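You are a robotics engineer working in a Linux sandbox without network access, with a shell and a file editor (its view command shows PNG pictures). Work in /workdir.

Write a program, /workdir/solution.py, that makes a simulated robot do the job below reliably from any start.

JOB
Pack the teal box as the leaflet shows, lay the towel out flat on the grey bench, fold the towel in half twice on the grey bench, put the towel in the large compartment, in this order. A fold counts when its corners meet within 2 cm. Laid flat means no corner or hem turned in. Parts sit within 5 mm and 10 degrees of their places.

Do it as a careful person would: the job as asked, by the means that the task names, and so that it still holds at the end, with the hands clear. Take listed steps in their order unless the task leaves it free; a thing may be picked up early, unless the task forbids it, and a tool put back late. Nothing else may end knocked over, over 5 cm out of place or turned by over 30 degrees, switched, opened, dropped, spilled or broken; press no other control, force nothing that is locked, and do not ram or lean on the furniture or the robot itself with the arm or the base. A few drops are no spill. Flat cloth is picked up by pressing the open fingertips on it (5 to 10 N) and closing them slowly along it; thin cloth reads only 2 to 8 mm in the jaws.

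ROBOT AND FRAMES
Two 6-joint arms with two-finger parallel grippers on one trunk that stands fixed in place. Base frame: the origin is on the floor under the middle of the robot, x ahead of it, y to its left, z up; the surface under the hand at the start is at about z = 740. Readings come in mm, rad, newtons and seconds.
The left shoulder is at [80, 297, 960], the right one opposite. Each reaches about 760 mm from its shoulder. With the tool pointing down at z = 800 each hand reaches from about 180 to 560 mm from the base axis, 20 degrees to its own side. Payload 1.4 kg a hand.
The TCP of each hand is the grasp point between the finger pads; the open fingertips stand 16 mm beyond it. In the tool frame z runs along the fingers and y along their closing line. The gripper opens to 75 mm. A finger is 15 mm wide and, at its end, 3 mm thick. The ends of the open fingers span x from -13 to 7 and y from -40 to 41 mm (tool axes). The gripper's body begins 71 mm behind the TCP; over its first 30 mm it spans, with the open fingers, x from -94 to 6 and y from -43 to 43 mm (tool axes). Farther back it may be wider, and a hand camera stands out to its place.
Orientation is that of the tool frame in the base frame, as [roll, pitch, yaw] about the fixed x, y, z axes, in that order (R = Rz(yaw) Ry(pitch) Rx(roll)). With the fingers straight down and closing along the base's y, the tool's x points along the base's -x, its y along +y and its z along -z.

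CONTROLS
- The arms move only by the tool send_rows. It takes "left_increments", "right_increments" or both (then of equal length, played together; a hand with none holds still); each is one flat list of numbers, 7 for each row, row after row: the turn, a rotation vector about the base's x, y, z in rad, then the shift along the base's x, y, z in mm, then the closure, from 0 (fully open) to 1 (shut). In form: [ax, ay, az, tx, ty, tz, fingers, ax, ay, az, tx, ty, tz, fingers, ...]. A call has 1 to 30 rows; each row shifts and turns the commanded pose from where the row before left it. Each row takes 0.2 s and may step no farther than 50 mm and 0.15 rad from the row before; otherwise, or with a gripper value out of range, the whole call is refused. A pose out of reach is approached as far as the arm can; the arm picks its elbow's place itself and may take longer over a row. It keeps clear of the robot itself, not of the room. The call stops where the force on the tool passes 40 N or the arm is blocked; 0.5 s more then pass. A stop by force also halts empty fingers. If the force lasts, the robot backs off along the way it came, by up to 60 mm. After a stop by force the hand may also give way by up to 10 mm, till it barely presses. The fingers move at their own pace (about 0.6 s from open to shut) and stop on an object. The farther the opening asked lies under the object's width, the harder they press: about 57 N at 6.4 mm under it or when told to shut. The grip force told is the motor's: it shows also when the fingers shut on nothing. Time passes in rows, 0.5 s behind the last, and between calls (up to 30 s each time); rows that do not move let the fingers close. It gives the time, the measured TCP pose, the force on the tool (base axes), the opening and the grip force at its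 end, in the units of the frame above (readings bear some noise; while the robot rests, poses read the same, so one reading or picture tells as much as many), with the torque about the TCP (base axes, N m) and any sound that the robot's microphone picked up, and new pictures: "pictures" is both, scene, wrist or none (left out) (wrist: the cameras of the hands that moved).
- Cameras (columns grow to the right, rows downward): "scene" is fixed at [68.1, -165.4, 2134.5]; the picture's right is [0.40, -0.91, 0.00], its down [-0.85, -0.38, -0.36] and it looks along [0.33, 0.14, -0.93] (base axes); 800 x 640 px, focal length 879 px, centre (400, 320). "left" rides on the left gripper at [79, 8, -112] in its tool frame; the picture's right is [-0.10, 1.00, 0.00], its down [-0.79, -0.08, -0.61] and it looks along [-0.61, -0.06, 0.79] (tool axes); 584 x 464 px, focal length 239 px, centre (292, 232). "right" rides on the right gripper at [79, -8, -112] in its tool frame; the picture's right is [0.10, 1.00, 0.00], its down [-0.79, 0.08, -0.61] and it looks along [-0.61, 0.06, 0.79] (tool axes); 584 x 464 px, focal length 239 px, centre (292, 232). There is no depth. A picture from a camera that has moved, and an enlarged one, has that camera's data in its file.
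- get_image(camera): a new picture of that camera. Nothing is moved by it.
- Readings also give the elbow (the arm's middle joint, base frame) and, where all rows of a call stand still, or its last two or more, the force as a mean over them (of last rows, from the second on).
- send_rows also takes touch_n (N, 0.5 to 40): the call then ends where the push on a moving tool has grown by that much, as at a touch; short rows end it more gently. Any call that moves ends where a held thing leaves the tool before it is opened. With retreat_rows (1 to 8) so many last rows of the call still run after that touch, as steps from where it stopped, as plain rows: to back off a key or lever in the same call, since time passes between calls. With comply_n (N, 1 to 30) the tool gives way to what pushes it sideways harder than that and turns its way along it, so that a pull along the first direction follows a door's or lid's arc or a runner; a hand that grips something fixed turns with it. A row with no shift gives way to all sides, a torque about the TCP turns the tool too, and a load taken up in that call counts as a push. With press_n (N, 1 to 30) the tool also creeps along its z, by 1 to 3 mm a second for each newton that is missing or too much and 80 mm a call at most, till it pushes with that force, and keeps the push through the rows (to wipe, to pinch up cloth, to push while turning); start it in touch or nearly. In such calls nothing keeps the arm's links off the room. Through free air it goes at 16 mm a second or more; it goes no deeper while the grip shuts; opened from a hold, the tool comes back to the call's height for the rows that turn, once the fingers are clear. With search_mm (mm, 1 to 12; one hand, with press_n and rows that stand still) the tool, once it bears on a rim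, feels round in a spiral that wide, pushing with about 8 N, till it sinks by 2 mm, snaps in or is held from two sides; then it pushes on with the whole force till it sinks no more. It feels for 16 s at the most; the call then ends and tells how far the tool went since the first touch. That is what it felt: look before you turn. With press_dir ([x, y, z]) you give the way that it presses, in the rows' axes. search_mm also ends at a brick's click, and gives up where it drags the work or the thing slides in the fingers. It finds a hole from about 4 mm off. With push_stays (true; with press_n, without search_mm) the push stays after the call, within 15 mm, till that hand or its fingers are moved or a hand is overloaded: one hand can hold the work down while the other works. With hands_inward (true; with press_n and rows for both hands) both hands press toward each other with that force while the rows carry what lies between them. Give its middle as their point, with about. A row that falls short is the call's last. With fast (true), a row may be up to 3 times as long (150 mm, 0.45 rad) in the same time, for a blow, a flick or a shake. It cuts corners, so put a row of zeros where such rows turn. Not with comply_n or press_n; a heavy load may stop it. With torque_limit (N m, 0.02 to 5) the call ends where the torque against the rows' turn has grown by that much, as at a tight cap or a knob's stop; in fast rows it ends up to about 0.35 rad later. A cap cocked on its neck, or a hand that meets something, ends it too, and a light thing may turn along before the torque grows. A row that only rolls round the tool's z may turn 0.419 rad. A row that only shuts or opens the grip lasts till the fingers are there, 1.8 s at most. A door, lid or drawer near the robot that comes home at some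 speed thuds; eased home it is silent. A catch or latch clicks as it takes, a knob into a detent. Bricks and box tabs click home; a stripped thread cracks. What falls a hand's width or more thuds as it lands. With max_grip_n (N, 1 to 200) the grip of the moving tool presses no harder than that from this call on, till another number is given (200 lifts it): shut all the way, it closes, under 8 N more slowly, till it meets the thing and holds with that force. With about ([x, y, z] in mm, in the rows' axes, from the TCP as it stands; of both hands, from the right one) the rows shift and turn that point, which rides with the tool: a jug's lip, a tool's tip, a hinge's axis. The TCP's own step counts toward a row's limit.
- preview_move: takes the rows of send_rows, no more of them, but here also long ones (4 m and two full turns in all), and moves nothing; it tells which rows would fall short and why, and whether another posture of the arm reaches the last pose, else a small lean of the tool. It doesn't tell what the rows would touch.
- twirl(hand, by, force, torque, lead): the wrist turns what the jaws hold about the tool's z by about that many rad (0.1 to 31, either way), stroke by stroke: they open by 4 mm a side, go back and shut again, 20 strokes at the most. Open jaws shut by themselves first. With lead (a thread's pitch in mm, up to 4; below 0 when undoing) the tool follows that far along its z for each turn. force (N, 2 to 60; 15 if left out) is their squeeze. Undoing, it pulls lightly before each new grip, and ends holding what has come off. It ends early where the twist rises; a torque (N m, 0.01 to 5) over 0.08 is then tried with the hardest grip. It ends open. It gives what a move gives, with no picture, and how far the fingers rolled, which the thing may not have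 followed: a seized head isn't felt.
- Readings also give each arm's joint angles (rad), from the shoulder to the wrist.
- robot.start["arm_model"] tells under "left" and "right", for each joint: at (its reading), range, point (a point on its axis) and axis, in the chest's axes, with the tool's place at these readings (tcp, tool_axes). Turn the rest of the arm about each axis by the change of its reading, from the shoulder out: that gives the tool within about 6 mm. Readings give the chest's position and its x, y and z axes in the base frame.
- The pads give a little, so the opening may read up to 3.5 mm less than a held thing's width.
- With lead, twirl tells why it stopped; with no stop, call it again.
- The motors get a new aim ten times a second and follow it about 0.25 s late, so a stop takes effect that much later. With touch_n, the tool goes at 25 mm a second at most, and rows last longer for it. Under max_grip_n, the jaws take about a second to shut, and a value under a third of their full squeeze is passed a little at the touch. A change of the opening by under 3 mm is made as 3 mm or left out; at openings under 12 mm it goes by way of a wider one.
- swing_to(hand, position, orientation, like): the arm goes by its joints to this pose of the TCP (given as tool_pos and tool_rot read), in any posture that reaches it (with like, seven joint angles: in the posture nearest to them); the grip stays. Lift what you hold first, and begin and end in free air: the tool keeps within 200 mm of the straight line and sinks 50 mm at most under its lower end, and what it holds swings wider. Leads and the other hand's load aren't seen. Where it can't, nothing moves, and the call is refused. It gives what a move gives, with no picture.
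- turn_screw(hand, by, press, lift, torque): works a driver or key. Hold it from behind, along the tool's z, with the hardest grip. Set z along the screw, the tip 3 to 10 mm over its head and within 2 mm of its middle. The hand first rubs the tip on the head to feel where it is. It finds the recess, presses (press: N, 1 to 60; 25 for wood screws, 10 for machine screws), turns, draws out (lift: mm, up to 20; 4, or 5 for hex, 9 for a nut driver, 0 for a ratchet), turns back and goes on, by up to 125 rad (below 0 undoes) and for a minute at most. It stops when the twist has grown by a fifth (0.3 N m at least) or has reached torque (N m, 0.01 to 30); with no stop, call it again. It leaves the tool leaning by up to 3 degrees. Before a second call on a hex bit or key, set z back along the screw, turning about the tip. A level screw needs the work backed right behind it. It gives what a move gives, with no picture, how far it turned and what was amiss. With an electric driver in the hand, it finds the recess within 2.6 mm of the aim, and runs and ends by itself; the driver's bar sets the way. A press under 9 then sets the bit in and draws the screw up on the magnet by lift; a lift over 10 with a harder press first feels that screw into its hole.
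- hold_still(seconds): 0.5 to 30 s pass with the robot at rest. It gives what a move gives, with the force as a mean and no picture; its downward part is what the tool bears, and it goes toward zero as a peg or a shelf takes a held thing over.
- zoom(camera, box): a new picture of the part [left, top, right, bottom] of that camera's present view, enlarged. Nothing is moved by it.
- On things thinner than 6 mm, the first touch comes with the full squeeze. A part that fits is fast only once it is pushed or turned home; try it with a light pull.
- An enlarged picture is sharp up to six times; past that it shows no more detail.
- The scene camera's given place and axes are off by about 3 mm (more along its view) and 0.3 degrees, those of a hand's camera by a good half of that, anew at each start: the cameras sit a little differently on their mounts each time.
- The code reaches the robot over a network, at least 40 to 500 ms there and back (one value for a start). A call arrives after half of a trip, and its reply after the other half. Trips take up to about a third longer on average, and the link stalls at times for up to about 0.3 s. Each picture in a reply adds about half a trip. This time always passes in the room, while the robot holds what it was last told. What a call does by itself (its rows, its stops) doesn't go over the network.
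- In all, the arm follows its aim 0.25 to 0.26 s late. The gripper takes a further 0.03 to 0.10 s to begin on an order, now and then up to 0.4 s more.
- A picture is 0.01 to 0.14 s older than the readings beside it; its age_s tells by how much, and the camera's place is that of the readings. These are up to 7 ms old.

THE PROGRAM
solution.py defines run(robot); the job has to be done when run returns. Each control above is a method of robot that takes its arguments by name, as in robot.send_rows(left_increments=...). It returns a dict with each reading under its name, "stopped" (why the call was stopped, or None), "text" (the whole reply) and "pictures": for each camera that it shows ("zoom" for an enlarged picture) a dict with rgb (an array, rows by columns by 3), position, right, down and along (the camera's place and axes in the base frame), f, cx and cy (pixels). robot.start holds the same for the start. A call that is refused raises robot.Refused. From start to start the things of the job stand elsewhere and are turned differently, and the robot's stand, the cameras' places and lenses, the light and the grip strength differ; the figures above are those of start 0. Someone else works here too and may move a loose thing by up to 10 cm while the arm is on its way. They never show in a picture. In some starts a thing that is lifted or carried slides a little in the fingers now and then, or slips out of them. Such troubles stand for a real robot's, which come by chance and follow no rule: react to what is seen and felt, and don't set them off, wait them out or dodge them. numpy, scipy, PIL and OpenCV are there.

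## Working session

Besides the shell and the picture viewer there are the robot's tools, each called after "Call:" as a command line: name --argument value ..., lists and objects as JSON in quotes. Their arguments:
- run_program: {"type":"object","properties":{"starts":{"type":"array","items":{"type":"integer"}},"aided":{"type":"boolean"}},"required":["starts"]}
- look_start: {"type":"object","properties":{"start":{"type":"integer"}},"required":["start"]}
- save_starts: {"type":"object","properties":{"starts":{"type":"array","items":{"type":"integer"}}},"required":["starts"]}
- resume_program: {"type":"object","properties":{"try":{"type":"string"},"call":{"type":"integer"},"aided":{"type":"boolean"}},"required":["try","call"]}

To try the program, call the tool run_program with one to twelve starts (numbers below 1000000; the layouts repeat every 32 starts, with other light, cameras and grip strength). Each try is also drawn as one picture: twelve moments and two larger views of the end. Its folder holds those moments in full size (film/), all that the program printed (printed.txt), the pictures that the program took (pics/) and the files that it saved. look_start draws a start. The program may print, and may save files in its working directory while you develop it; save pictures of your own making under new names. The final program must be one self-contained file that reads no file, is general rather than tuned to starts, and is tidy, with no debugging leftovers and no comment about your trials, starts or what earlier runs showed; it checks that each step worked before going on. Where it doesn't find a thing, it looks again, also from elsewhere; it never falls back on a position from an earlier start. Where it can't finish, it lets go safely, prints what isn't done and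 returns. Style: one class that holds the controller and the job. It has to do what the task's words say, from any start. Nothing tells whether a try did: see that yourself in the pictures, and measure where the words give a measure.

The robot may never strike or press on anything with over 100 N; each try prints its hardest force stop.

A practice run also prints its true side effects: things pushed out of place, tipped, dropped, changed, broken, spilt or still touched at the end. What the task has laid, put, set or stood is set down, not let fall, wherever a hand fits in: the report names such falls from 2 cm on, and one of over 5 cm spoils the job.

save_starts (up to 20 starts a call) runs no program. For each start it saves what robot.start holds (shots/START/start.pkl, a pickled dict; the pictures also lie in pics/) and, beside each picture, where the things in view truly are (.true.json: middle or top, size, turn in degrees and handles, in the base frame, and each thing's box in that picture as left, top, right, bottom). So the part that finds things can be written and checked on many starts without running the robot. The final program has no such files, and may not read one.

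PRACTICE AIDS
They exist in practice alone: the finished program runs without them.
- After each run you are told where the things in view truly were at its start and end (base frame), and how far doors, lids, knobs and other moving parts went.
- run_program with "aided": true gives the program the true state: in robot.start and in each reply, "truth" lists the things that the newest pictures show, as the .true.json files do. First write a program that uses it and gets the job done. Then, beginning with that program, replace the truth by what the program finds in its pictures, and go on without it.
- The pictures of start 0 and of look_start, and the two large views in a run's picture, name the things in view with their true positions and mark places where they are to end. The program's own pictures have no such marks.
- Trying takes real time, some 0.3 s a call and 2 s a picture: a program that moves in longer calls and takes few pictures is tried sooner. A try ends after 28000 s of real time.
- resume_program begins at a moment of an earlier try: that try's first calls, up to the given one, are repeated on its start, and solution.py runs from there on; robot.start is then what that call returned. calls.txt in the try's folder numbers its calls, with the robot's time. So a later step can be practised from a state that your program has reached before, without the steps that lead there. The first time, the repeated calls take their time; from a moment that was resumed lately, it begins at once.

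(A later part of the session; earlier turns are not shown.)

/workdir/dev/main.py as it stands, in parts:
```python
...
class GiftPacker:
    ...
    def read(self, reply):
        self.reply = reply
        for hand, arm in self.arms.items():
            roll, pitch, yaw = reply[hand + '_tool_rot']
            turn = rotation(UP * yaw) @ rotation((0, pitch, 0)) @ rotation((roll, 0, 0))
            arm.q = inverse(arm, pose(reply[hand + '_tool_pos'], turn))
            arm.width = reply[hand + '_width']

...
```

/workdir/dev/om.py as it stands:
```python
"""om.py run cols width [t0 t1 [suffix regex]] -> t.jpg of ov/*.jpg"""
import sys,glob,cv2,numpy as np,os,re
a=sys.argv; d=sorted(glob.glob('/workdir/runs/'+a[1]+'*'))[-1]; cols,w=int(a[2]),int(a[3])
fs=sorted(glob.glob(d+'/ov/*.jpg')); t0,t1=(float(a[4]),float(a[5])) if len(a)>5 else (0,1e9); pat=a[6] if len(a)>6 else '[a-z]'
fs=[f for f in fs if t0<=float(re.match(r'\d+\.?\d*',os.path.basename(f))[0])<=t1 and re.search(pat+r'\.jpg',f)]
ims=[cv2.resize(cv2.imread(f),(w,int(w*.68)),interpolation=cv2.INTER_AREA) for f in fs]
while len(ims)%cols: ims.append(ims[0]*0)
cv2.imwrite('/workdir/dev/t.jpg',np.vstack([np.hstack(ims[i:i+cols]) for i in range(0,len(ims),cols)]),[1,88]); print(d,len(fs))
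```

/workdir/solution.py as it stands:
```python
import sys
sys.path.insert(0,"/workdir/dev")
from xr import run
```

```bash
cd /workdir; cut -c1-150 runs/038_start0/log.txt; python dev/om.py 038 4 400 895 9999
```

```text
894 SHAPE 0.23 [147. 150.] D207 [2, 9, 9, 4] 105
894 TOWEL [[319, 186, 743], [309, 170, 764], [308, 180, 757], [316, 183, 749]] 0.26 774.0
894 STEP 2 {2: 1}
900 corner left [321.3  31.6] [4.4 0.4]
904 approach [-0.9  1.7 -3. ]
906 press [393.4  46.9 753.8  50.    0.5] None
908 press [393.4  46.9 745.6  50.    5.3] None
912 press [390.8  52.9 748.3   9.4  10.7] None
912 material 72.94 35.69
919 carried [386.  447.  946.    0.2   4.2  -3.    8.4]
919 TOWEL [[335, 411, 803], [327, 471, 835], [329, 468, 819], [329, 453, 806]] 0.09 970.0
925 carried [384.4 364.6 837.   -0.7   1.8  -2.    8.4]
925 TOWEL [[322, 425, 747], [324, 438, 764], [326, 446, 755], [327, 448, 748]] 0.15 861.0
929 carried [384.1 318.3 771.1  -0.6   0.4   1.1   8.4]
936 SHAPE 0.23 [148. 149.] D208 [8, 11, 11, 4] 110
936 TOWEL [[322, 425, 747], [321, 429, 766], [325, 442, 761], [326, 446, 748]] 0.27 775.0
/workdir/runs/038_start0 8
```

View /workdir/dev/t.jpg

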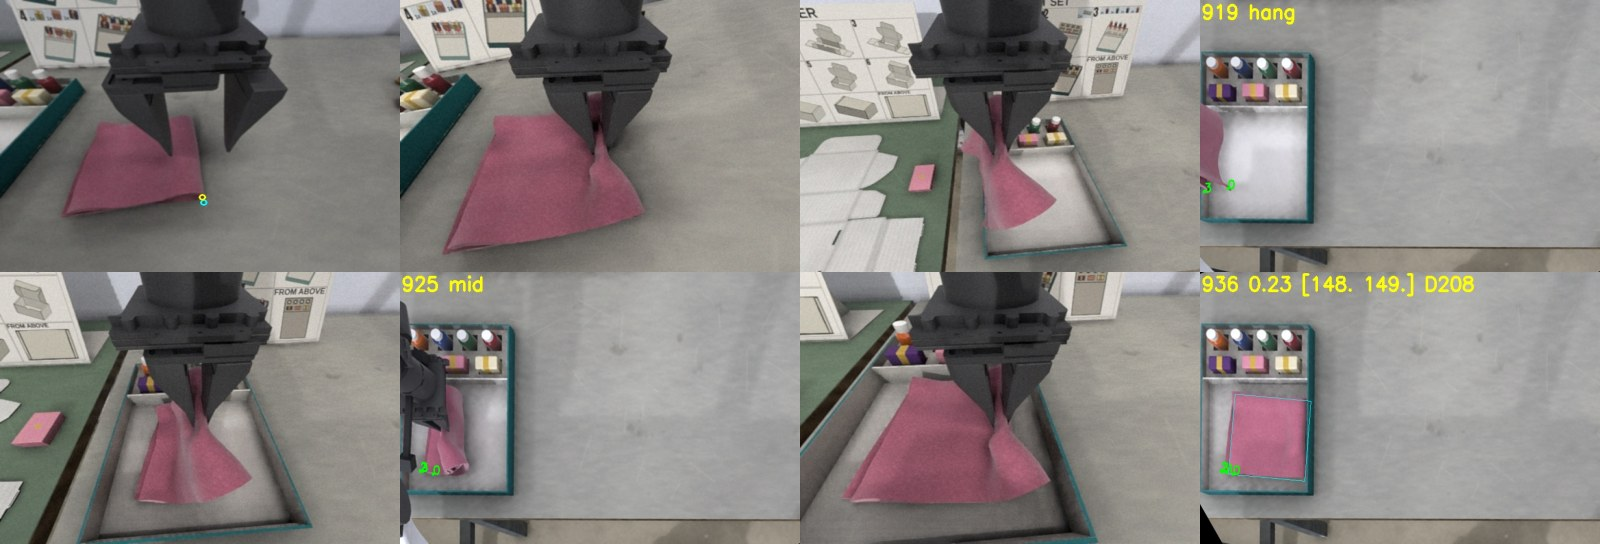

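```bash
cd /workdir && cat > dev/fe.py <<'EOF'
"""fe.py runglob...: signed fold errors"""
import glob,re,sys,numpy as np
np.set_printoptions(linewidth=200)
for d in sorted(sum((glob.glob('/workdir/runs/'+a+'*') for a in sys.argv[1:]),[])):
    L=open(d+'/log.txt').read().split('\n'); idx=[i for i,l in enumerate(L) if ' SHAPE ' in l]; order=None
    C=lambda k: np.array(eval(re.search(r'\[\[.*\]\]',L[k+1])[0]))
    for a,b in zip(idx,idx[1:]):
        st=[l.split()[2] for l in L[a:b] if ' STEP ' in l]
        if not st or st[0]=='None' or 'TOWEL' not in L[a+1]: continue
        sb=[l[-30:] for l in L[a:b] if 'SETBACK' in l]; c0,c=C(a),C(b); f=lambda v:'(%d,%d)'%tuple(v[:2])
        w=[re.findall(r'\[(.*?)\]',l) for l in L[a:b] if ' carried ' in l]; w=[x.split()[-1] for x in w[0]] if w else ''
        mat=[l.split(' ',2)[2] for l in L[a:b] if ' material ' in l]
        if st[0]=='0':
            near=np.argsort(c0[:,0]); far=near[2:]; near=near[:2]; nl,nr=near[np.argsort(-c0[near,1])]; fl,fr=far[np.argsort(-c0[far,1])]; order=(fl,nl,nr,fr)
            print(d[-11:],L[a].split()[0],'F1 top-bottom L',f(c[nl]-c[fl]),'R',f(c[nr]-c[fr]),w,sb,L[b].split(' ',2)[2][:32])
        else:
            o=order or np.argsort(c[:,2]); dd=np.linalg.norm(c[:,None,:2]-c[:,:2],axis=2)
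            print(' '*11,L[a].split()[0],'F2' if st[0]=='1' else 'ST',*[f(c[k]-c[o[0]]) for k in o[1:]],'E%d'%dd.max(),w,mat,sb,L[b].split(' ',2)[2][:32])
EOF
python dev/fe.py 034 035 036
```

```text
/034_start0 796 F1 top-bottom L (-3,-4) R (-4,8) ['3.1', '3.8'] [] 0.48 [149. 297.] D329 [4, 7, 7, 
            852 F2 (-3,-3) (-11,-6) (-10,-16) E18 ['7.'] ['71.46 36.92'] [] 0.23 [147. 150.] D206 [0, 7, 7, 
            894 ST (-9,-8) (-14,-9) (-16,-17) E23 ['8.'] ['71.76 48.95'] [] 0.21 [149. 153.] D199 [20, 4, 18
/035_start0 963 F1 top-bottom L (0,3) R (-2,10) ['3.8', '3.5'] [] 0.48 [148. 300.] D331 [5, 5, 5, 
036_start13 1228 F1 top-bottom L (-3,0) R (-3,8) ['4.', '3.6'] [] 0.49 [149. 301.] D331 [4, 6, 6, 
            1291 F2 (-2,4) (-11,3) (-10,-10) E16 ['4.7'] ['77.14 27.56'] [] 0.25 [153. 155.] D208 [7, 6, 10,
            1341 ST (-17,-31) (-19,-24) (-21,-41) E46 ['11.2'] ['71.28 51.21'] [] 0.23 [153. 156.] D208 [15, 7, 11
036_start13 1866 F1 top-bottom L (2,0) R (-5,9) ['4.', '3.2'] [] 0.49 [150. 303.] D329 [5, 7, 7, 
            1933 F2 (2,6) (0,10) (-1,-3) E13 ['6.5'] ['72.35 34.74'] [] 0.24 [147. 154.] D207 [6, 4, 7, 
            1976 ST (12,6) (-22,-27) (-22,-43) E59 ['8.3'] ['69.44 51.25'] [] 0.24 [151. 156.] D210 [15, 15, 5
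036_start16 1264 F1 top-bottom L (-4,-14) R (-3,9) ['3.6', '6.4'] [] 0.48 [151. 300.] D330 [7, 5, 8, 
            1318 F2 (-5,-5) (13,24) (5,9) E34 ['7.6'] ['74.32 35.74'] [] 0.23 [146. 161.] D201 [20, 14, 7
            1361 ST (-69,10) (-75,-7) (-89,-28) E93 ['6.4'] ['71.14 56.34'] [] 0.22 [150. 153.] D198 [16, 11, 1
/036_start2 824 F1 top-bottom L (-4,0) R (-8,16) ['3.8', '3.4'] [] 0.48 [150. 300.] D330 [8, 8, 4, 
            880 F2 (-3,6) (0,13) (5,-2) E15 ['4.2'] ['73.13 35.09'] [] 0.24 [145. 157.] D209 [4, 4, 9, 
            916 ST (-8,-20) (-23,-28) (-23,-49) E54 ['8.'] ['68.28 50.63'] [] 0.23 [145. 156.] D198 [21, 12, 5
036_start27 878 F1 top-bottom L (-2,-4) R (-7,11) ['5.5', '5.2'] [] 0.48 [147. 300.] D331 [4, 5, 5, 
            932 F2 (-1,3) (2,12) (3,-2) E14 ['7.'] ['70.9 36.13'] [] 0.24 [145. 159.] D209 [8, 6, 6, 
            978 ST (22,5) (43,4) (42,-14) E44 ['8.'] ['69.49 52.09'] [] 0.25 [157. 176.] D210 [17, 23, 2
036_start27 2275 F1 top-bottom L (3,5) R (-5,14) ['3.5', '3.8'] [] 0.49 [149. 305.] D333 [7, 7, 5, 
            2330 F2 (2,8) (1,18) (1,9) E18 ['6.8'] ['73.44 37.35'] [] 0.24 [146. 156.] D208 [8, 6, 6, 
            2374 ST (18,196) (-4,198) (-13,181) E198 ['7.5'] ['69.18 48.98'] [] 0.26 [142. 211.] D228 [44, 48, 4
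036_start31 1780 F1 top-bottom L (-48,-21) R (16,-15) ['4.2', '3.5'] [' the towel is not where it was'] 0.49 [164. 307.] D328 [20, 20, 1
/036_start9 1597 F1 top-bottom L (-5,-4) R (-8,7) ['2.4', '5.2'] [] 0.47 [147. 307.] D340 [15, 15, 7
            1658 F2 (-5,-5) (-12,20) (-9,3) E25 ['5.2'] ['71.8 36.38'] [] 0.24 [150. 152.] D216 [18, 7, 7,
            1697 ST (51,130) (39,141) (35,116) E146 ['6.6'] ['74.0 49.54'] [] 0.24 [160. 182.] D208 [19, 37, 3
```

```bash
cd /workdir && cat > /tmp/f2.py <<'EOF'
import glob,re,sys,numpy as np
for d in sorted(sum((glob.glob('/workdir/runs/'+a+'*') for a in sys.argv[1:]),[])):
    L=open(d+'/log.txt').read().split('\n'); idx=[i for i,l in enumerate(L) if ' SHAPE ' in l]
    for a,b in zip(idx,idx[1:]):
        if not any(' STEP 1' in l for l in L[a:b]): continue
        print(d[-8:]); 
        for l in L[a+1:b+2]:
            if re.search('corner|TOWEL|carried',l) or ('press' in l): print('    ',re.sub(' +',' ',l.split(' ',1)[1])[:100])
EOF
python /tmp/f2.py 036_start16 036_start9 036_start13 | head -48; python - <<'EOF'
import glob,cv2,numpy as np,os
ims=[]
for r,t0,t1 in (('036_start16',1318,1375),('036_start9',1658,1712),('036_start13',1291,1356),('036_start13',1933,1990)):
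    fs=[f for f in sorted(glob.glob(f'/workdir/runs/{r}/ov/*h.jpg')) if t0<float(os.path.basename(f)[:6])<t1][:3]
    ims.append(np.vstack([cv2.imread(f)[130:440,70:510] for f in fs]))
cv2.imwrite('/workdir/dev/t.jpg',np.hstack(ims))
EOF
```

```text
_start13
     TOWEL [[359, 219, 743], [356, 219, 753], [357, -70, 749], [360, -78, 745]] 0.5 764.0
     corner left [358. -88.] [ 6. -3.]
     press [432.7 -81.3 755.5 47.9 0.6] None
     press [435.4 -84.4 746.1 48.2 3.5] None
     press [435.1 -84.4 744.4 48.2 7.3] None
     press [442.3 -84.1 748.6 11.5 4.5] stopped in row 5 (left hand): the held thing left the tool; the c
     press [448.8 -88. 746.9 4.7 8.3] None
     carried [435.1 137.2 808.5 -3.4 3.3 -6.5 4.7]
     corner left [352. 196.] [ 0. -20.]
     carried [435.5 175.5 779.2 0.4 -1. 1.2 4.7]
     TOWEL [[358, 201, 743], [355, 202, 752], [368, 171, 813], [403, 131, 805]] 0.26 813.0
     TOWEL [[358, 201, 743], [356, 205, 751], [347, 204, 759], [348, 191, 763]] 0.27 784.0
_start13
     TOWEL [[374, -83, 743], [364, 212, 743], [366, 212, 749], [369, -74, 751]] 0.52 758.0
     corner left [371.3 -92.4] [ 5. -0.1]
     press [443.4 -80.3 747.4 47.9 5.4] None
     press [453.3 -77.2 747.4 6.8 8. ] None
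     carried [439.8 129.2 808. -2.9 1.9 -7. 6.5]
     corner left [359.7 190.7] [ -1. -19.5]
     carried [439.1 164.9 779.5 0.5 -0.5 1.5 6.5]
     TOWEL [[386, 167, 821], [361, 191, 743], [364, 195, 748], [378, 183, 814]] 0.25 821.0
     TOWEL [[360, 188, 762], [361, 191, 743], [363, 197, 748], [361, 201, 761]] 0.27 770.0
_start16
     TOWEL [[354, 132, 771], [352, -143, 751], [355, -152, 743], [358, 146, 748]] 0.52 771.0
     corner left [ 353.8 -151.9] [ 6.1 -0. ]
     press [ 428.2 -140.9 749.2 47.3 5.1] None
     press [ 440.8 -139.8 748.5 8.1 8.2] None
     carried [430.2 64.8 806.7 -2.7 2. -8.3 7.6]
     corner left [349.1 125.5] [ -1.2 -22.7]
     carried [429.2 96.9 778.9 -0. -0.2 0.9 7.6]
     TOWEL [[351, 119, 757], [372, 110, 817], [391, 82, 830], [356, 125, 748]] 0.24 830.0
     TOWEL [[350, 120, 752], [368, 149, 746], [360, 134, 762], [355, 125, 744]] 0.26 784.0
6_start9
     TOWEL [[329, 206, 750], [334, 210, 747], [328, -87, 743], [320, -80, 746]] 0.5 761.0
     corner left [333.2 -88.5] [4.3 1.8]
     press [405.4 -78.7 748.4 48.3 5.6] None
     press [414. -75.9 748.4 6.6 8.4] None
     carried [414.5 132.7 807. -1.5 4.6 -8. 5.2]
     corner left [335.1 193.7] [ -4.4 -22.8]
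     carried [411.6 164.9 779.4 -0.3 2.2 1.4 4.9]
     TOWEL [[325, 187, 750], [330, 191, 747], [365, 148, 827], [358, 155, 834]] 0.24 834.0
     TOWEL [[325, 187, 748], [330, 192, 744], [321, 195, 759], [318, 212, 754]] 0.28 777.0
```

View /workdir/dev/t.jpg

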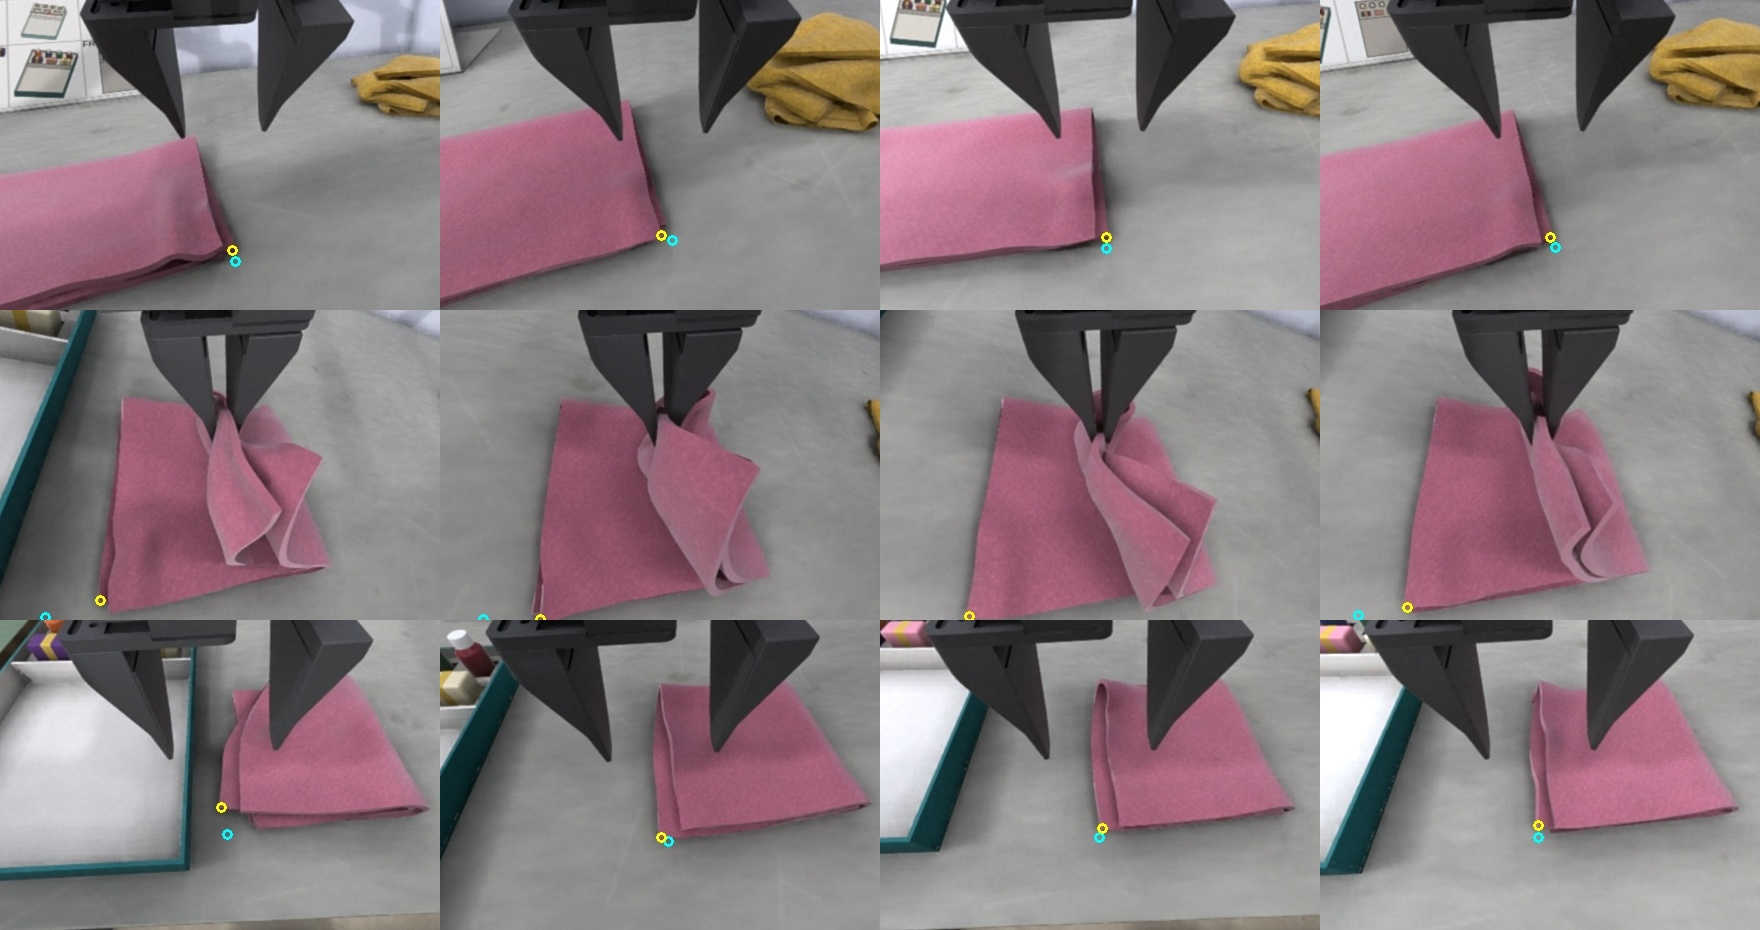

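```bash
cd /workdir; ls; ls src dev; wc -l src/*.py; cat build.sh mk.sh; cat src/a_head.py src/b_geom.py
```

```text
build.sh
dev
lg.sh
mk.sh
pics
runs
shots
solution.py
src
start0
two.sh
dev:
__pycache__
base.py
cal1.py
cal2.py
cal24.pkl
cal3.py
cal4.pkl
cal4.txt
cal6.pkl
cal6.txt
cal7.pkl
cal7.txt
dry.py
e1.py
e2.py
e3.py
e4.py
e5.py
e6.py
e7.py
ed.py
fe.py
main.py
mont.py
o0.jpg
o1.jpg
o13.jpg
o21.jpg
o30.jpg
o8.jpg
om.py
ovm.py
plot.py
reach.py
sheet.py
sheet0.jpg
sheet12.jpg
sheet16.jpg
sheet20.jpg
sheet24.jpg
sheet28.jpg
sheet4.jpg
sheet8.jpg
st.py
t.jpg
t.png
t030.jpg
t031.jpg
t2.jpg
taps.py
tp1.py
tp2.py
tp3.py
tv1.py
tv2.py
tv3.py
tw1.py
u.py
vis0.py
x1.py
x10.py
x11.py
x2.py
x3.py
x4.py
x5.py
x6.py
x7.py
x8.py
x9.py
xb.py
xr.py
xr.txt

src:
a_head.py
b_geom.py
c_vis.py
d_cloth.py
d_plan.py
e_ctl.py
f_see.py
g_pack.py
h_towel.py
z_run.py
    63 src/a_head.py
   304 src/b_geom.py
   309 src/c_vis.py
    66 src/d_cloth.py
   115 src/d_plan.py
   205 src/e_ctl.py
   268 src/f_see.py
   230 src/g_pack.py
   435 src/h_towel.py
     8 src/z_run.py
  2003 total
#!/bin/bash
cd /workdir/src; cat [a-z]_*.py > /workdir/dev/main.py
#!/bin/bash
printf 'import sys\nsys.path.insert(0,"/workdir/dev")\nfrom %s import run\n' $1 > /workdir/solution.py; date
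"""Pack the bath gift box, then lay out, fold and stow the towel.

Lengths are in mm and angles in rad. A pose is a 4 x 4 matrix in the base frame, as the scene
camera sees it. The arms' readings are corrected with what the hand cameras see of the box.
"""
import collections
import contextlib
import itertools
from types import SimpleNamespace as Record

import cv2
import numpy as np

DEG = np.pi / 180
UP = np.array([0.0, 0.0, 1.0])
HANDS, SIDES = ('left', 'right'), {'left': 1, 'right': -1}
BENCH = 740.0

# The robot.
OPEN, GRIP_FORCE = 75.0, {'inlay': 22.0, 'bottle': 35.0, 'soap': 35.0}
FRICTION_LAG = np.array([0.3, 1.25, 0.9, 0.85, 0.85, 0.75]) * DEG
JOINT_GIVE = np.array([0.4, 0.07, 0.04, 0.04, 0.2, 0.15])
GIVE_RANGE = np.array([0.35, 3.0, 3.0, 3.0, 0.9, 0.9]) * DEG
STEADY = np.array([0.05, 0.06, 0.07, 0.1, 0.12, 0.2]) * DEG
PLATE_FRONT, PLATE_SIDE, PLATE_BOTTOM, PLATE_TOP = 157.0, 432.0, 795.0, 856.0
FINGER_OUTLINE = [(7, 16, 3), (-7, 16, 3), (7, 4, 5), (-13, 4, 5), (7, -10, 8), (-21, -10, 8),
                  (7, -25, 11), (-31, -25, 11), (7, -40, 14), (-45, -40, 14), (7, -55, 18),
                  (-66, -55, 18)]
HOVER, TRAVEL_HEIGHT, SPARE = 70.0, 885.0, 14.0
TIP = np.array([0.0, 0.0, 16.0])
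# How far off the joint readings, the arm's base and the hand camera's mount may be.
ARM_DOUBT = np.r_[np.array([0.7, 0.7, 1.0, 3.0, 3.0, 3.0]) * DEG, 8, 8, 6, 1.7, 1.7, 1.7]

# The map of the bench.
MAP_CORNER, MAP_CELL, MAP_SHAPE = np.array([60.0, -750.0]), 2.5, (320, 600)

# The gift set. In the box's and the inlay's frame x points to the far wall and y to the left.
BOX_SIZE, WALL, FLOOR = (302.0, 206.0, 36.0), 3.0, 4.0
DIVIDER_X, SMALL_X, LARGE_X = 53.5, 101.5, -48.0
SIZES = {'inlay': (90.0, 197.0, 20.0), 'bottle': (26.0, 26.0, 64.0), 'soap': (24.0, 42.0, 44.0)}
BAND = 4.5
HOLE_SIZES = {'bottle': (29.0, 29.0), 'soap': (27.0, 45.0)}
LEAFLET = {
    'red': ('bottle', 21.5, -70.5),
    'green': ('bottle', 21.5, -23.5),
    'blue': ('bottle', 21.5, 23.5),
    'orange': ('bottle', 21.5, 70.5),
    'cream': ('soap', -21.5, -63.0),
    'pink': ('soap', -21.5, 0.0),
    'purple': ('soap', -21.5, 63.0),
}
# Colours as log(red / green), log(blue / green), once the picture is white-balanced.
COLOURS = {
    'red': (0.68, 0.08), 'green': (-0.46, -0.24), 'blue': (-0.24, 0.47), 'orange': (0.58, -0.5),
    'cream': (0.065, -0.16), 'pink': (0.4, 0.15), 'purple': (0.41, 0.68), 'gold': (0.17, -0.7),
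    'teal': (-0.8, 0.05), 'towel': (0.49, 0.21),
}

# The towel: its side, one layer's thickness, the least it reads in the jaws, the push to pinch it.
TOWEL, LAYER, THINNEST, PINCH_FORCE = 300.0, 6.0, 1.5, 7.0
# Flat, folded once and twice: least and most size, and how far a corner may be from square.
FOLDED_SIZES = [((287, 287), (315, 315), 14), ((138, 288), (165, 316), 18),
                ((135, 135), (172, 172), 24)]


# ---------------------------------------------------------------- geometry

def unit(v):
    return v / (np.linalg.norm(v, axis=-1, keepdims=True) + 1e-12)


def rotation(vector):
    return cv2.Rodrigues(np.array(vector, float))[0]


def rotation_vector(matrix):
    axis = (matrix - matrix.T)[[2, 0, 1], [1, 2, 0]] / 2
    cosine = (np.trace(matrix) - 1) / 2
    if cosine < -0.9:
        return cv2.Rodrigues(np.ascontiguousarray(matrix))[0].ravel()
    return unit(axis) * np.arctan2(np.linalg.norm(axis), cosine)


def pose(position=(0, 0, 0), turn=None):
    result = np.eye(4)
    result[:3, 3] = position
    if turn is not None:
        result[:3, :3] = turn
    return result


def level_pose(x, y, z, yaw=0.0):
    return pose((x, y, z), rotation(UP * yaw))


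def tool_pose(position, yaw, tilt=0.0):
    """The tool with its fingers down, leaning by tilt toward the heading yaw."""
    return pose(position, rotation(UP * yaw) @ rotation((0, -tilt, 0)) @ np.diag([-1.0, 1, -1]))


def heading(vector):
    return np.arctan2(vector[1], vector[0])


def wrap(angle):
    return (angle + np.pi) % (2 * np.pi) - np.pi


def lined_up(direction, yaw):
    """The heading along or against a direction, whichever is nearer to yaw."""
    return yaw + wrap(2 * (heading(direction) - yaw)) / 2


def transform(frame, points):
    return np.asarray(points, float) @ frame[:3, :3].T + frame[:3, 3]


def shifted(frame, shift):
    return pose(frame[:3, 3] + shift, frame[:3, :3])


def nudged(frame, step):
    """The pose turned about its origin by step[:3] and shifted by step[3:], in base axes."""
    return pose(frame[:3, 3] + step[3:], rotation(step[:3]) @ frame[:3, :3])


def gap(target, frame):
    """The step that nudges frame to target."""
    return np.r_[rotation_vector(target[:3, :3] @ frame[:3, :3].T), target[:3, 3] - frame[:3, 3]]


def line(start, end, step=30.0, turn=0.1):
    """Poses on the straight way from start (left out) to end."""
    way = gap(end, start)
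    count = int(np.ceil(max(np.linalg.norm(way[3:]) / step, np.linalg.norm(way[:3]) / turn, 1)))
    return [nudged(start, way * (i + 1) / count) for i in range(count)]


def rectangle(x, y, length, width, z):
    signs = np.array([(-1, -1, 0), (1, -1, 0), (1, 1, 0), (-1, 1, 0)])
    return (x, y, z) + signs * (length / 2, width / 2, 0)


def ring(radius, z, count=24):
    angles = np.arange(count) * 2 * np.pi / count
    return np.c_[radius * np.cos(angles), radius * np.sin(angles), np.full(count, z)]


def block_corners(centre, half):
    return np.array(centre) + np.array(list(itertools.product((-1, 1), repeat=3))) * half


def along_outline(corners, spacing, closed=True):
    """Evenly spaced points on a polygon and its direction at each."""
    corners = np.vstack([corners, corners[:1]]) if closed else np.asarray(corners)
    sides = np.diff(corners, axis=0)
    ends = np.r_[0, np.cumsum(np.linalg.norm(sides, axis=1))]
    at = np.arange(spacing / 2, ends[-1], spacing)
    side = np.searchsorted(ends, at) - 1
    directions = unit(sides[side])
    return corners[side] + directions * (at - ends[side])[:, None], directions


def jacobian(function, x, step=1e-4):
    """How the pose function(x) is nudged by each element of x."""
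    here = function(x)
    return np.array([gap(function(x + step * e), here) / step for e in np.eye(len(x))]).T


# ---------------------------------------------------------------- kinematics

def measure_arm(model, chest):
    """Link lengths and joint ranges out of the robot's own arm model."""
    joints = [0, 1, 3, 4, 5, 6]
    points = np.array(model['point'])[joints] + chest
    axes = unit(np.array(model['axis'])[joints])
    upper, lower = points[2] - points[1], points[3] - points[2]
    wrist = points[4] + axes[4] * ((points[3] - points[4]) @ axes[4])
    return Record(
        base=np.r_[points[0, :2], points[1, 2]],
        side=np.sign(axes[0, 2]),
        limits=np.array(model['range'])[joints],
        lengths=np.linalg.norm([(points[1] - points[0]) * (1, 1, 0), upper, lower,
                                wrist - points[3]], axis=1),
        straight=model['at'][3] - np.arccos(unit(upper) @ unit(lower)),
        reach=np.array(model['tool_axes']) @ (np.array(model['tcp']) + chest - wrist))


def forward(arm, q):
    """The tool's pose at the joint angles q."""
    out = np.array([np.cos(q[0]), arm.side * np.sin(q[0]), 0])
    pitches = np.array([np.pi / 2, q[1], q[1] + q[2] - arm.straight, q[1] + q[2] + q[3]])
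    links = np.outer(np.sin(pitches), out) + np.outer(np.cos(pitches), UP)
    swing, roll = arm.side * (np.pi / 2 - q[4]), arm.side * q[5]
    across = np.array([-out[1], out[0], 0])
    z = links[3] * np.cos(swing) + across * np.sin(swing)
    x0 = out * np.cos(pitches[3]) - UP * np.sin(pitches[3])
    y0 = across * np.cos(swing) - links[3] * np.sin(swing)
    axes = np.array([x0 * np.cos(roll) + y0 * np.sin(roll),
                     y0 * np.cos(roll) - x0 * np.sin(roll), z]).T
    return pose(arm.base + arm.lengths @ links + axes @ arm.reach, axes)


def inverse(arm, tools):
    """Joint angles for one tool pose or an array of them; a straight elbow where out of reach."""
    x, z = tools[..., :3, 0], tools[..., :3, 2]
    wrist = tools[..., :3, 3] - tools[..., :3, :3] @ arm.reach - arm.base
    yaw = np.arctan2(wrist[..., 1], wrist[..., 0])
    out = np.stack([np.cos(yaw), np.sin(yaw), 0 * yaw], -1)
    swing = np.arcsin(np.clip(np.cross(out, z)[..., 2], -1, 1))
    pitch = np.arctan2((z * out).sum(-1), z[..., 2]) % (2 * np.pi)
    offset, upper, lower, link = arm.lengths
    ahead = np.hypot(wrist[..., 0], wrist[..., 1]) - offset - link * np.sin(pitch)
    above = wrist[..., 2] - link * np.cos(pitch)
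    cosine = (ahead ** 2 + above ** 2 - upper ** 2 - lower ** 2) / (2 * upper * lower)
    bend = np.arccos(np.clip(cosine, -1, 1))
    shoulder = (np.arctan2(ahead, above)
                - np.arctan2(lower * np.sin(bend), upper + lower * np.cos(bend)))
    elbow = bend + arm.straight
    x0 = out * np.cos(pitch)[..., None] - UP * np.sin(pitch)[..., None]
    roll = np.arctan2((np.cross(x0, x) * z).sum(-1), (x0 * x).sum(-1))
    return np.stack([arm.side * yaw, shoulder, elbow, pitch - shoulder - elbow,
                     np.pi / 2 - arm.side * swing, arm.side * roll], -1)


def joints_for(arm, tools):
    """Joint readings at which the tool truly has these poses."""
    tools = np.array(tools)
    tools[..., :3, 3] -= arm.errors[6:9]
    return inverse(arm, tools) - arm.errors[:6]


def give(lead):
    """How far a motor's reading runs ahead of its joint when the command leads by this much."""
    return JOINT_GIVE * np.clip(lead, -GIVE_RANGE, GIVE_RANGE)


def within_limits(arm, q):
    return np.clip(q, arm.limits[:, 0] + 0.01, arm.limits[:, 1] - 0.01)


def slack(arm, q):
    """How far the joints are from their nearest end, or the elbow from being straight."""
    ends = np.minimum(q - arm.limits[:, 0], arm.limits[:, 1] - q).min(-1)
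    return np.minimum(ends, (q[..., 2] - arm.straight - 0.2) / 3)


def tip_line(arm, start, end, count):
    """Tool poses that take the fingertips straight from start to end while the joints turn evenly."""
    tips = np.linspace(transform(start, TIP), transform(end, TIP), count + 1)
    joints = np.linspace(*joints_for(arm, [start, end]), count + 1) + arm.errors[:6]
    return [pose(tip, forward(arm, q)[:3, :3]) @ pose(-TIP) for tip, q in zip(tips[1:], joints[1:])]


def plate_block():
    """The plate that the arms stand on, as a block (frame, centre, half size)."""
    return (pose(), (0, 0, (PLATE_TOP + PLATE_BOTTOM) / 2),
            (PLATE_FRONT + 3, PLATE_SIDE, (PLATE_TOP - PLATE_BOTTOM) / 2))


def hand_points(opening):
    """Points on the outside of the hand and its camera, in the tool frame."""
    fingers = [(x, side * (opening / 2 + share * thick), z) for x, z, thick in FINGER_OUTLINE
               for side in (-1, 1) for share in (0, 1)]
    body = itertools.product((6, -27, -60, -94), np.linspace(-56, 56, 8), (-71, -105))
    camera = block_corners((86, 0, -121), (15, 22, 15))
    boom = [(x, 0, -118) for x in (25, 45, 65)] + [(86, 0, -100), (104, 0, -121)]
    wrist = [(-44 + 45 * np.cos(a), 45 * np.sin(a), -165) for a in np.arange(8) * np.pi / 4]
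    return np.vstack([fingers, list(body), camera, boom, wrist, [(-135, 0, -175)]])


def hand_blocks(tool, opening):
    """The hand as blocks (frame, centre, half size) that hide things from a camera."""
    fingers = [(tool, (x, side * (opening / 2 + thick), z), (wide, thick + 1, long))
               for x, z, wide, thick, long in ((-2, 4, 10, 3, 13), (-14, -28, 22, 7, 19),
                                               (-43, -59, 50, 12, 12)) for side in (-1, 1)]
    return fingers + [(tool, (-44, 0, -125), (52, 62, 55))]


# ---------------------------------------------------------------- the things' shapes

def new_thing(name, kind, frame=None):
    return Record(name=name, kind=kind, pose=frame, seated=False)


def body_points(kind):
    """Points whose convex hull is the coloured body of a bottle or a soap."""
    if kind == 'bottle':
        return np.vstack([ring(11.5, -32), ring(13, -30), ring(13, 14), ring(9, 19.5)])
    inner = block_corners((0, 0, 0), np.array(SIZES['soap']) / 2 - 2.5)
    directions = [d for d in itertools.product((0, 1), repeat=3) if any(d)]
    return np.vstack([inner + 2.5 * np.sign(inner) * unit(np.array(d)) for d in directions])


def cap_points():
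    return np.vstack([ring(8.5, 20.5), ring(8.5, 30.5), ring(7.3, 32)])


def solid_blocks(thing):
    """A thing as blocks (frame, centre, half size); a part's body comes first."""
    if thing.kind == 'box':
        length, width, height = np.array(BOX_SIZE) / 2
        blocks = [((x, 0, height), (WALL / 2, width, height))
                  for x in (WALL / 2 - length, DIVIDER_X, length - WALL / 2)]
        blocks += [((0, side * (width - WALL / 2), height), (length, WALL / 2, height))
                   for side in (-1, 1)]
        blocks.append(((0, 0, FLOOR / 2), (length, width, FLOOR / 2)))
    elif thing.kind == 'bottle':
        blocks = [((0, 0, -7), (12.5, 12.5, 25)), ((0, 0, 25), (8.5, 8.5, 7))]
    else:
        blocks = [((0, 0, 0), np.array(SIZES[thing.kind]) / 2)]
    return [(thing.pose, centre, half) for centre, half in blocks]


def hidden(points, eye, blocks):
    """Which points the blocks hide from the eye."""
    result = np.zeros(len(points), bool)
    for frame, centre, half in blocks:
        origin = (eye - frame[:3, 3]) @ frame[:3, :3] - centre
        rays = (points - eye) @ frame[:3, :3] + 1e-9
        a, b = (-np.array(half) - origin) / rays, (np.array(half) - origin) / rays
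        enter, leave = np.minimum(a, b).max(1), np.maximum(a, b).min(1)
        result |= (enter < leave) & (leave > 0) & (enter < 0.99)
    return result


def outlines(thing, view):
    """The thing's edges in groups (points, directions, colour), with that colour on their left."""
    def silhouette(corners):
        pixels = project(view, transform(thing.pose, corners)).astype(np.float32)
        hull = cv2.convexHull(pixels, clockwise=True, returnPoints=False).ravel()
        return np.hstack(along_outline(corners[hull], 1.5))

    def lines(polygons, spacing):
        return np.vstack([np.zeros((0, 6))] + [
            np.hstack(along_outline(corners, spacing, len(corners) > 2)) for corners in polygons])

    eye = transform(np.linalg.inv(thing.pose), view.pose[:3, 3])
    if thing.kind == 'box':
        length, width, height = BOX_SIZE
        rim = rectangle(0, 0, length, width, height)
        teal = [rectangle(0, 0, length - 2 * WALL, width - 2 * WALL, height)[::-1]]
        teal += [np.array([a, b]) - UP * height * ((eye - a) @ np.cross(b - a, UP) > 0)
                 for a, b in zip(rim, np.roll(rim, -1, 0))]
        divider = rectangle(DIVIDER_X, 0, WALL, width - 2 * WALL, height)
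        groups = [(lines(teal, 5), 'teal'), (lines([divider], 6), 'white')]
    elif thing.kind == 'inlay':
        length, width, height = SIZES['inlay']
        loops = [rectangle(x, y, *HOLE_SIZES[kind], height / 2)[::-1]
                 for kind, x, y in LEAFLET.values()]
        groups = [(lines(loops + [rectangle(0, 0, length, width, height / 2)], 3.5), 'white')]
    elif thing.kind == 'bottle':
        body, cap = silhouette(body_points('bottle')), silhouette(cap_points())
        free = ~hidden(body[:, :3], eye, [(pose(), (0, 0, 26), (9, 9, 7))])
        beyond = cap[:, :3] + 40 * unit(cap[:, :3] - eye)
        neck = hidden(beyond, eye, [(pose(), (0, 0, -7), (10.5, 10.5, 25))]) & (eye[2] > 20)
        groups = [(body[free], thing.name), (cap[neck] * (1, 1, 1, -1, -1, -1), thing.name)]
    else:
        body, half, band = silhouette(body_points('soap')), np.array(SIZES['soap']) / 2, []
        for axis, side in itertools.product((0, 2), (-1, 1)):
            normal = np.eye(3)[axis] * np.sign(eye[axis])
            if unit(eye - half * normal) @ normal > 0.3:
                run = np.cross(normal, (0, side, 0)) * (half[2 - axis] - 3)
                band.append(half * normal + (0, side * BAND, 0) + np.array([-run, run]))
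        groups = [(body[np.abs(body[:, 1]) > BAND + 3], thing.name), (lines(band, 2.5), 'gold')]
    return [(transform(thing.pose, edges[:, :3]), edges[:, 3:] @ thing.pose[:3, :3].T, colour)
            for edges, colour in groups]
```

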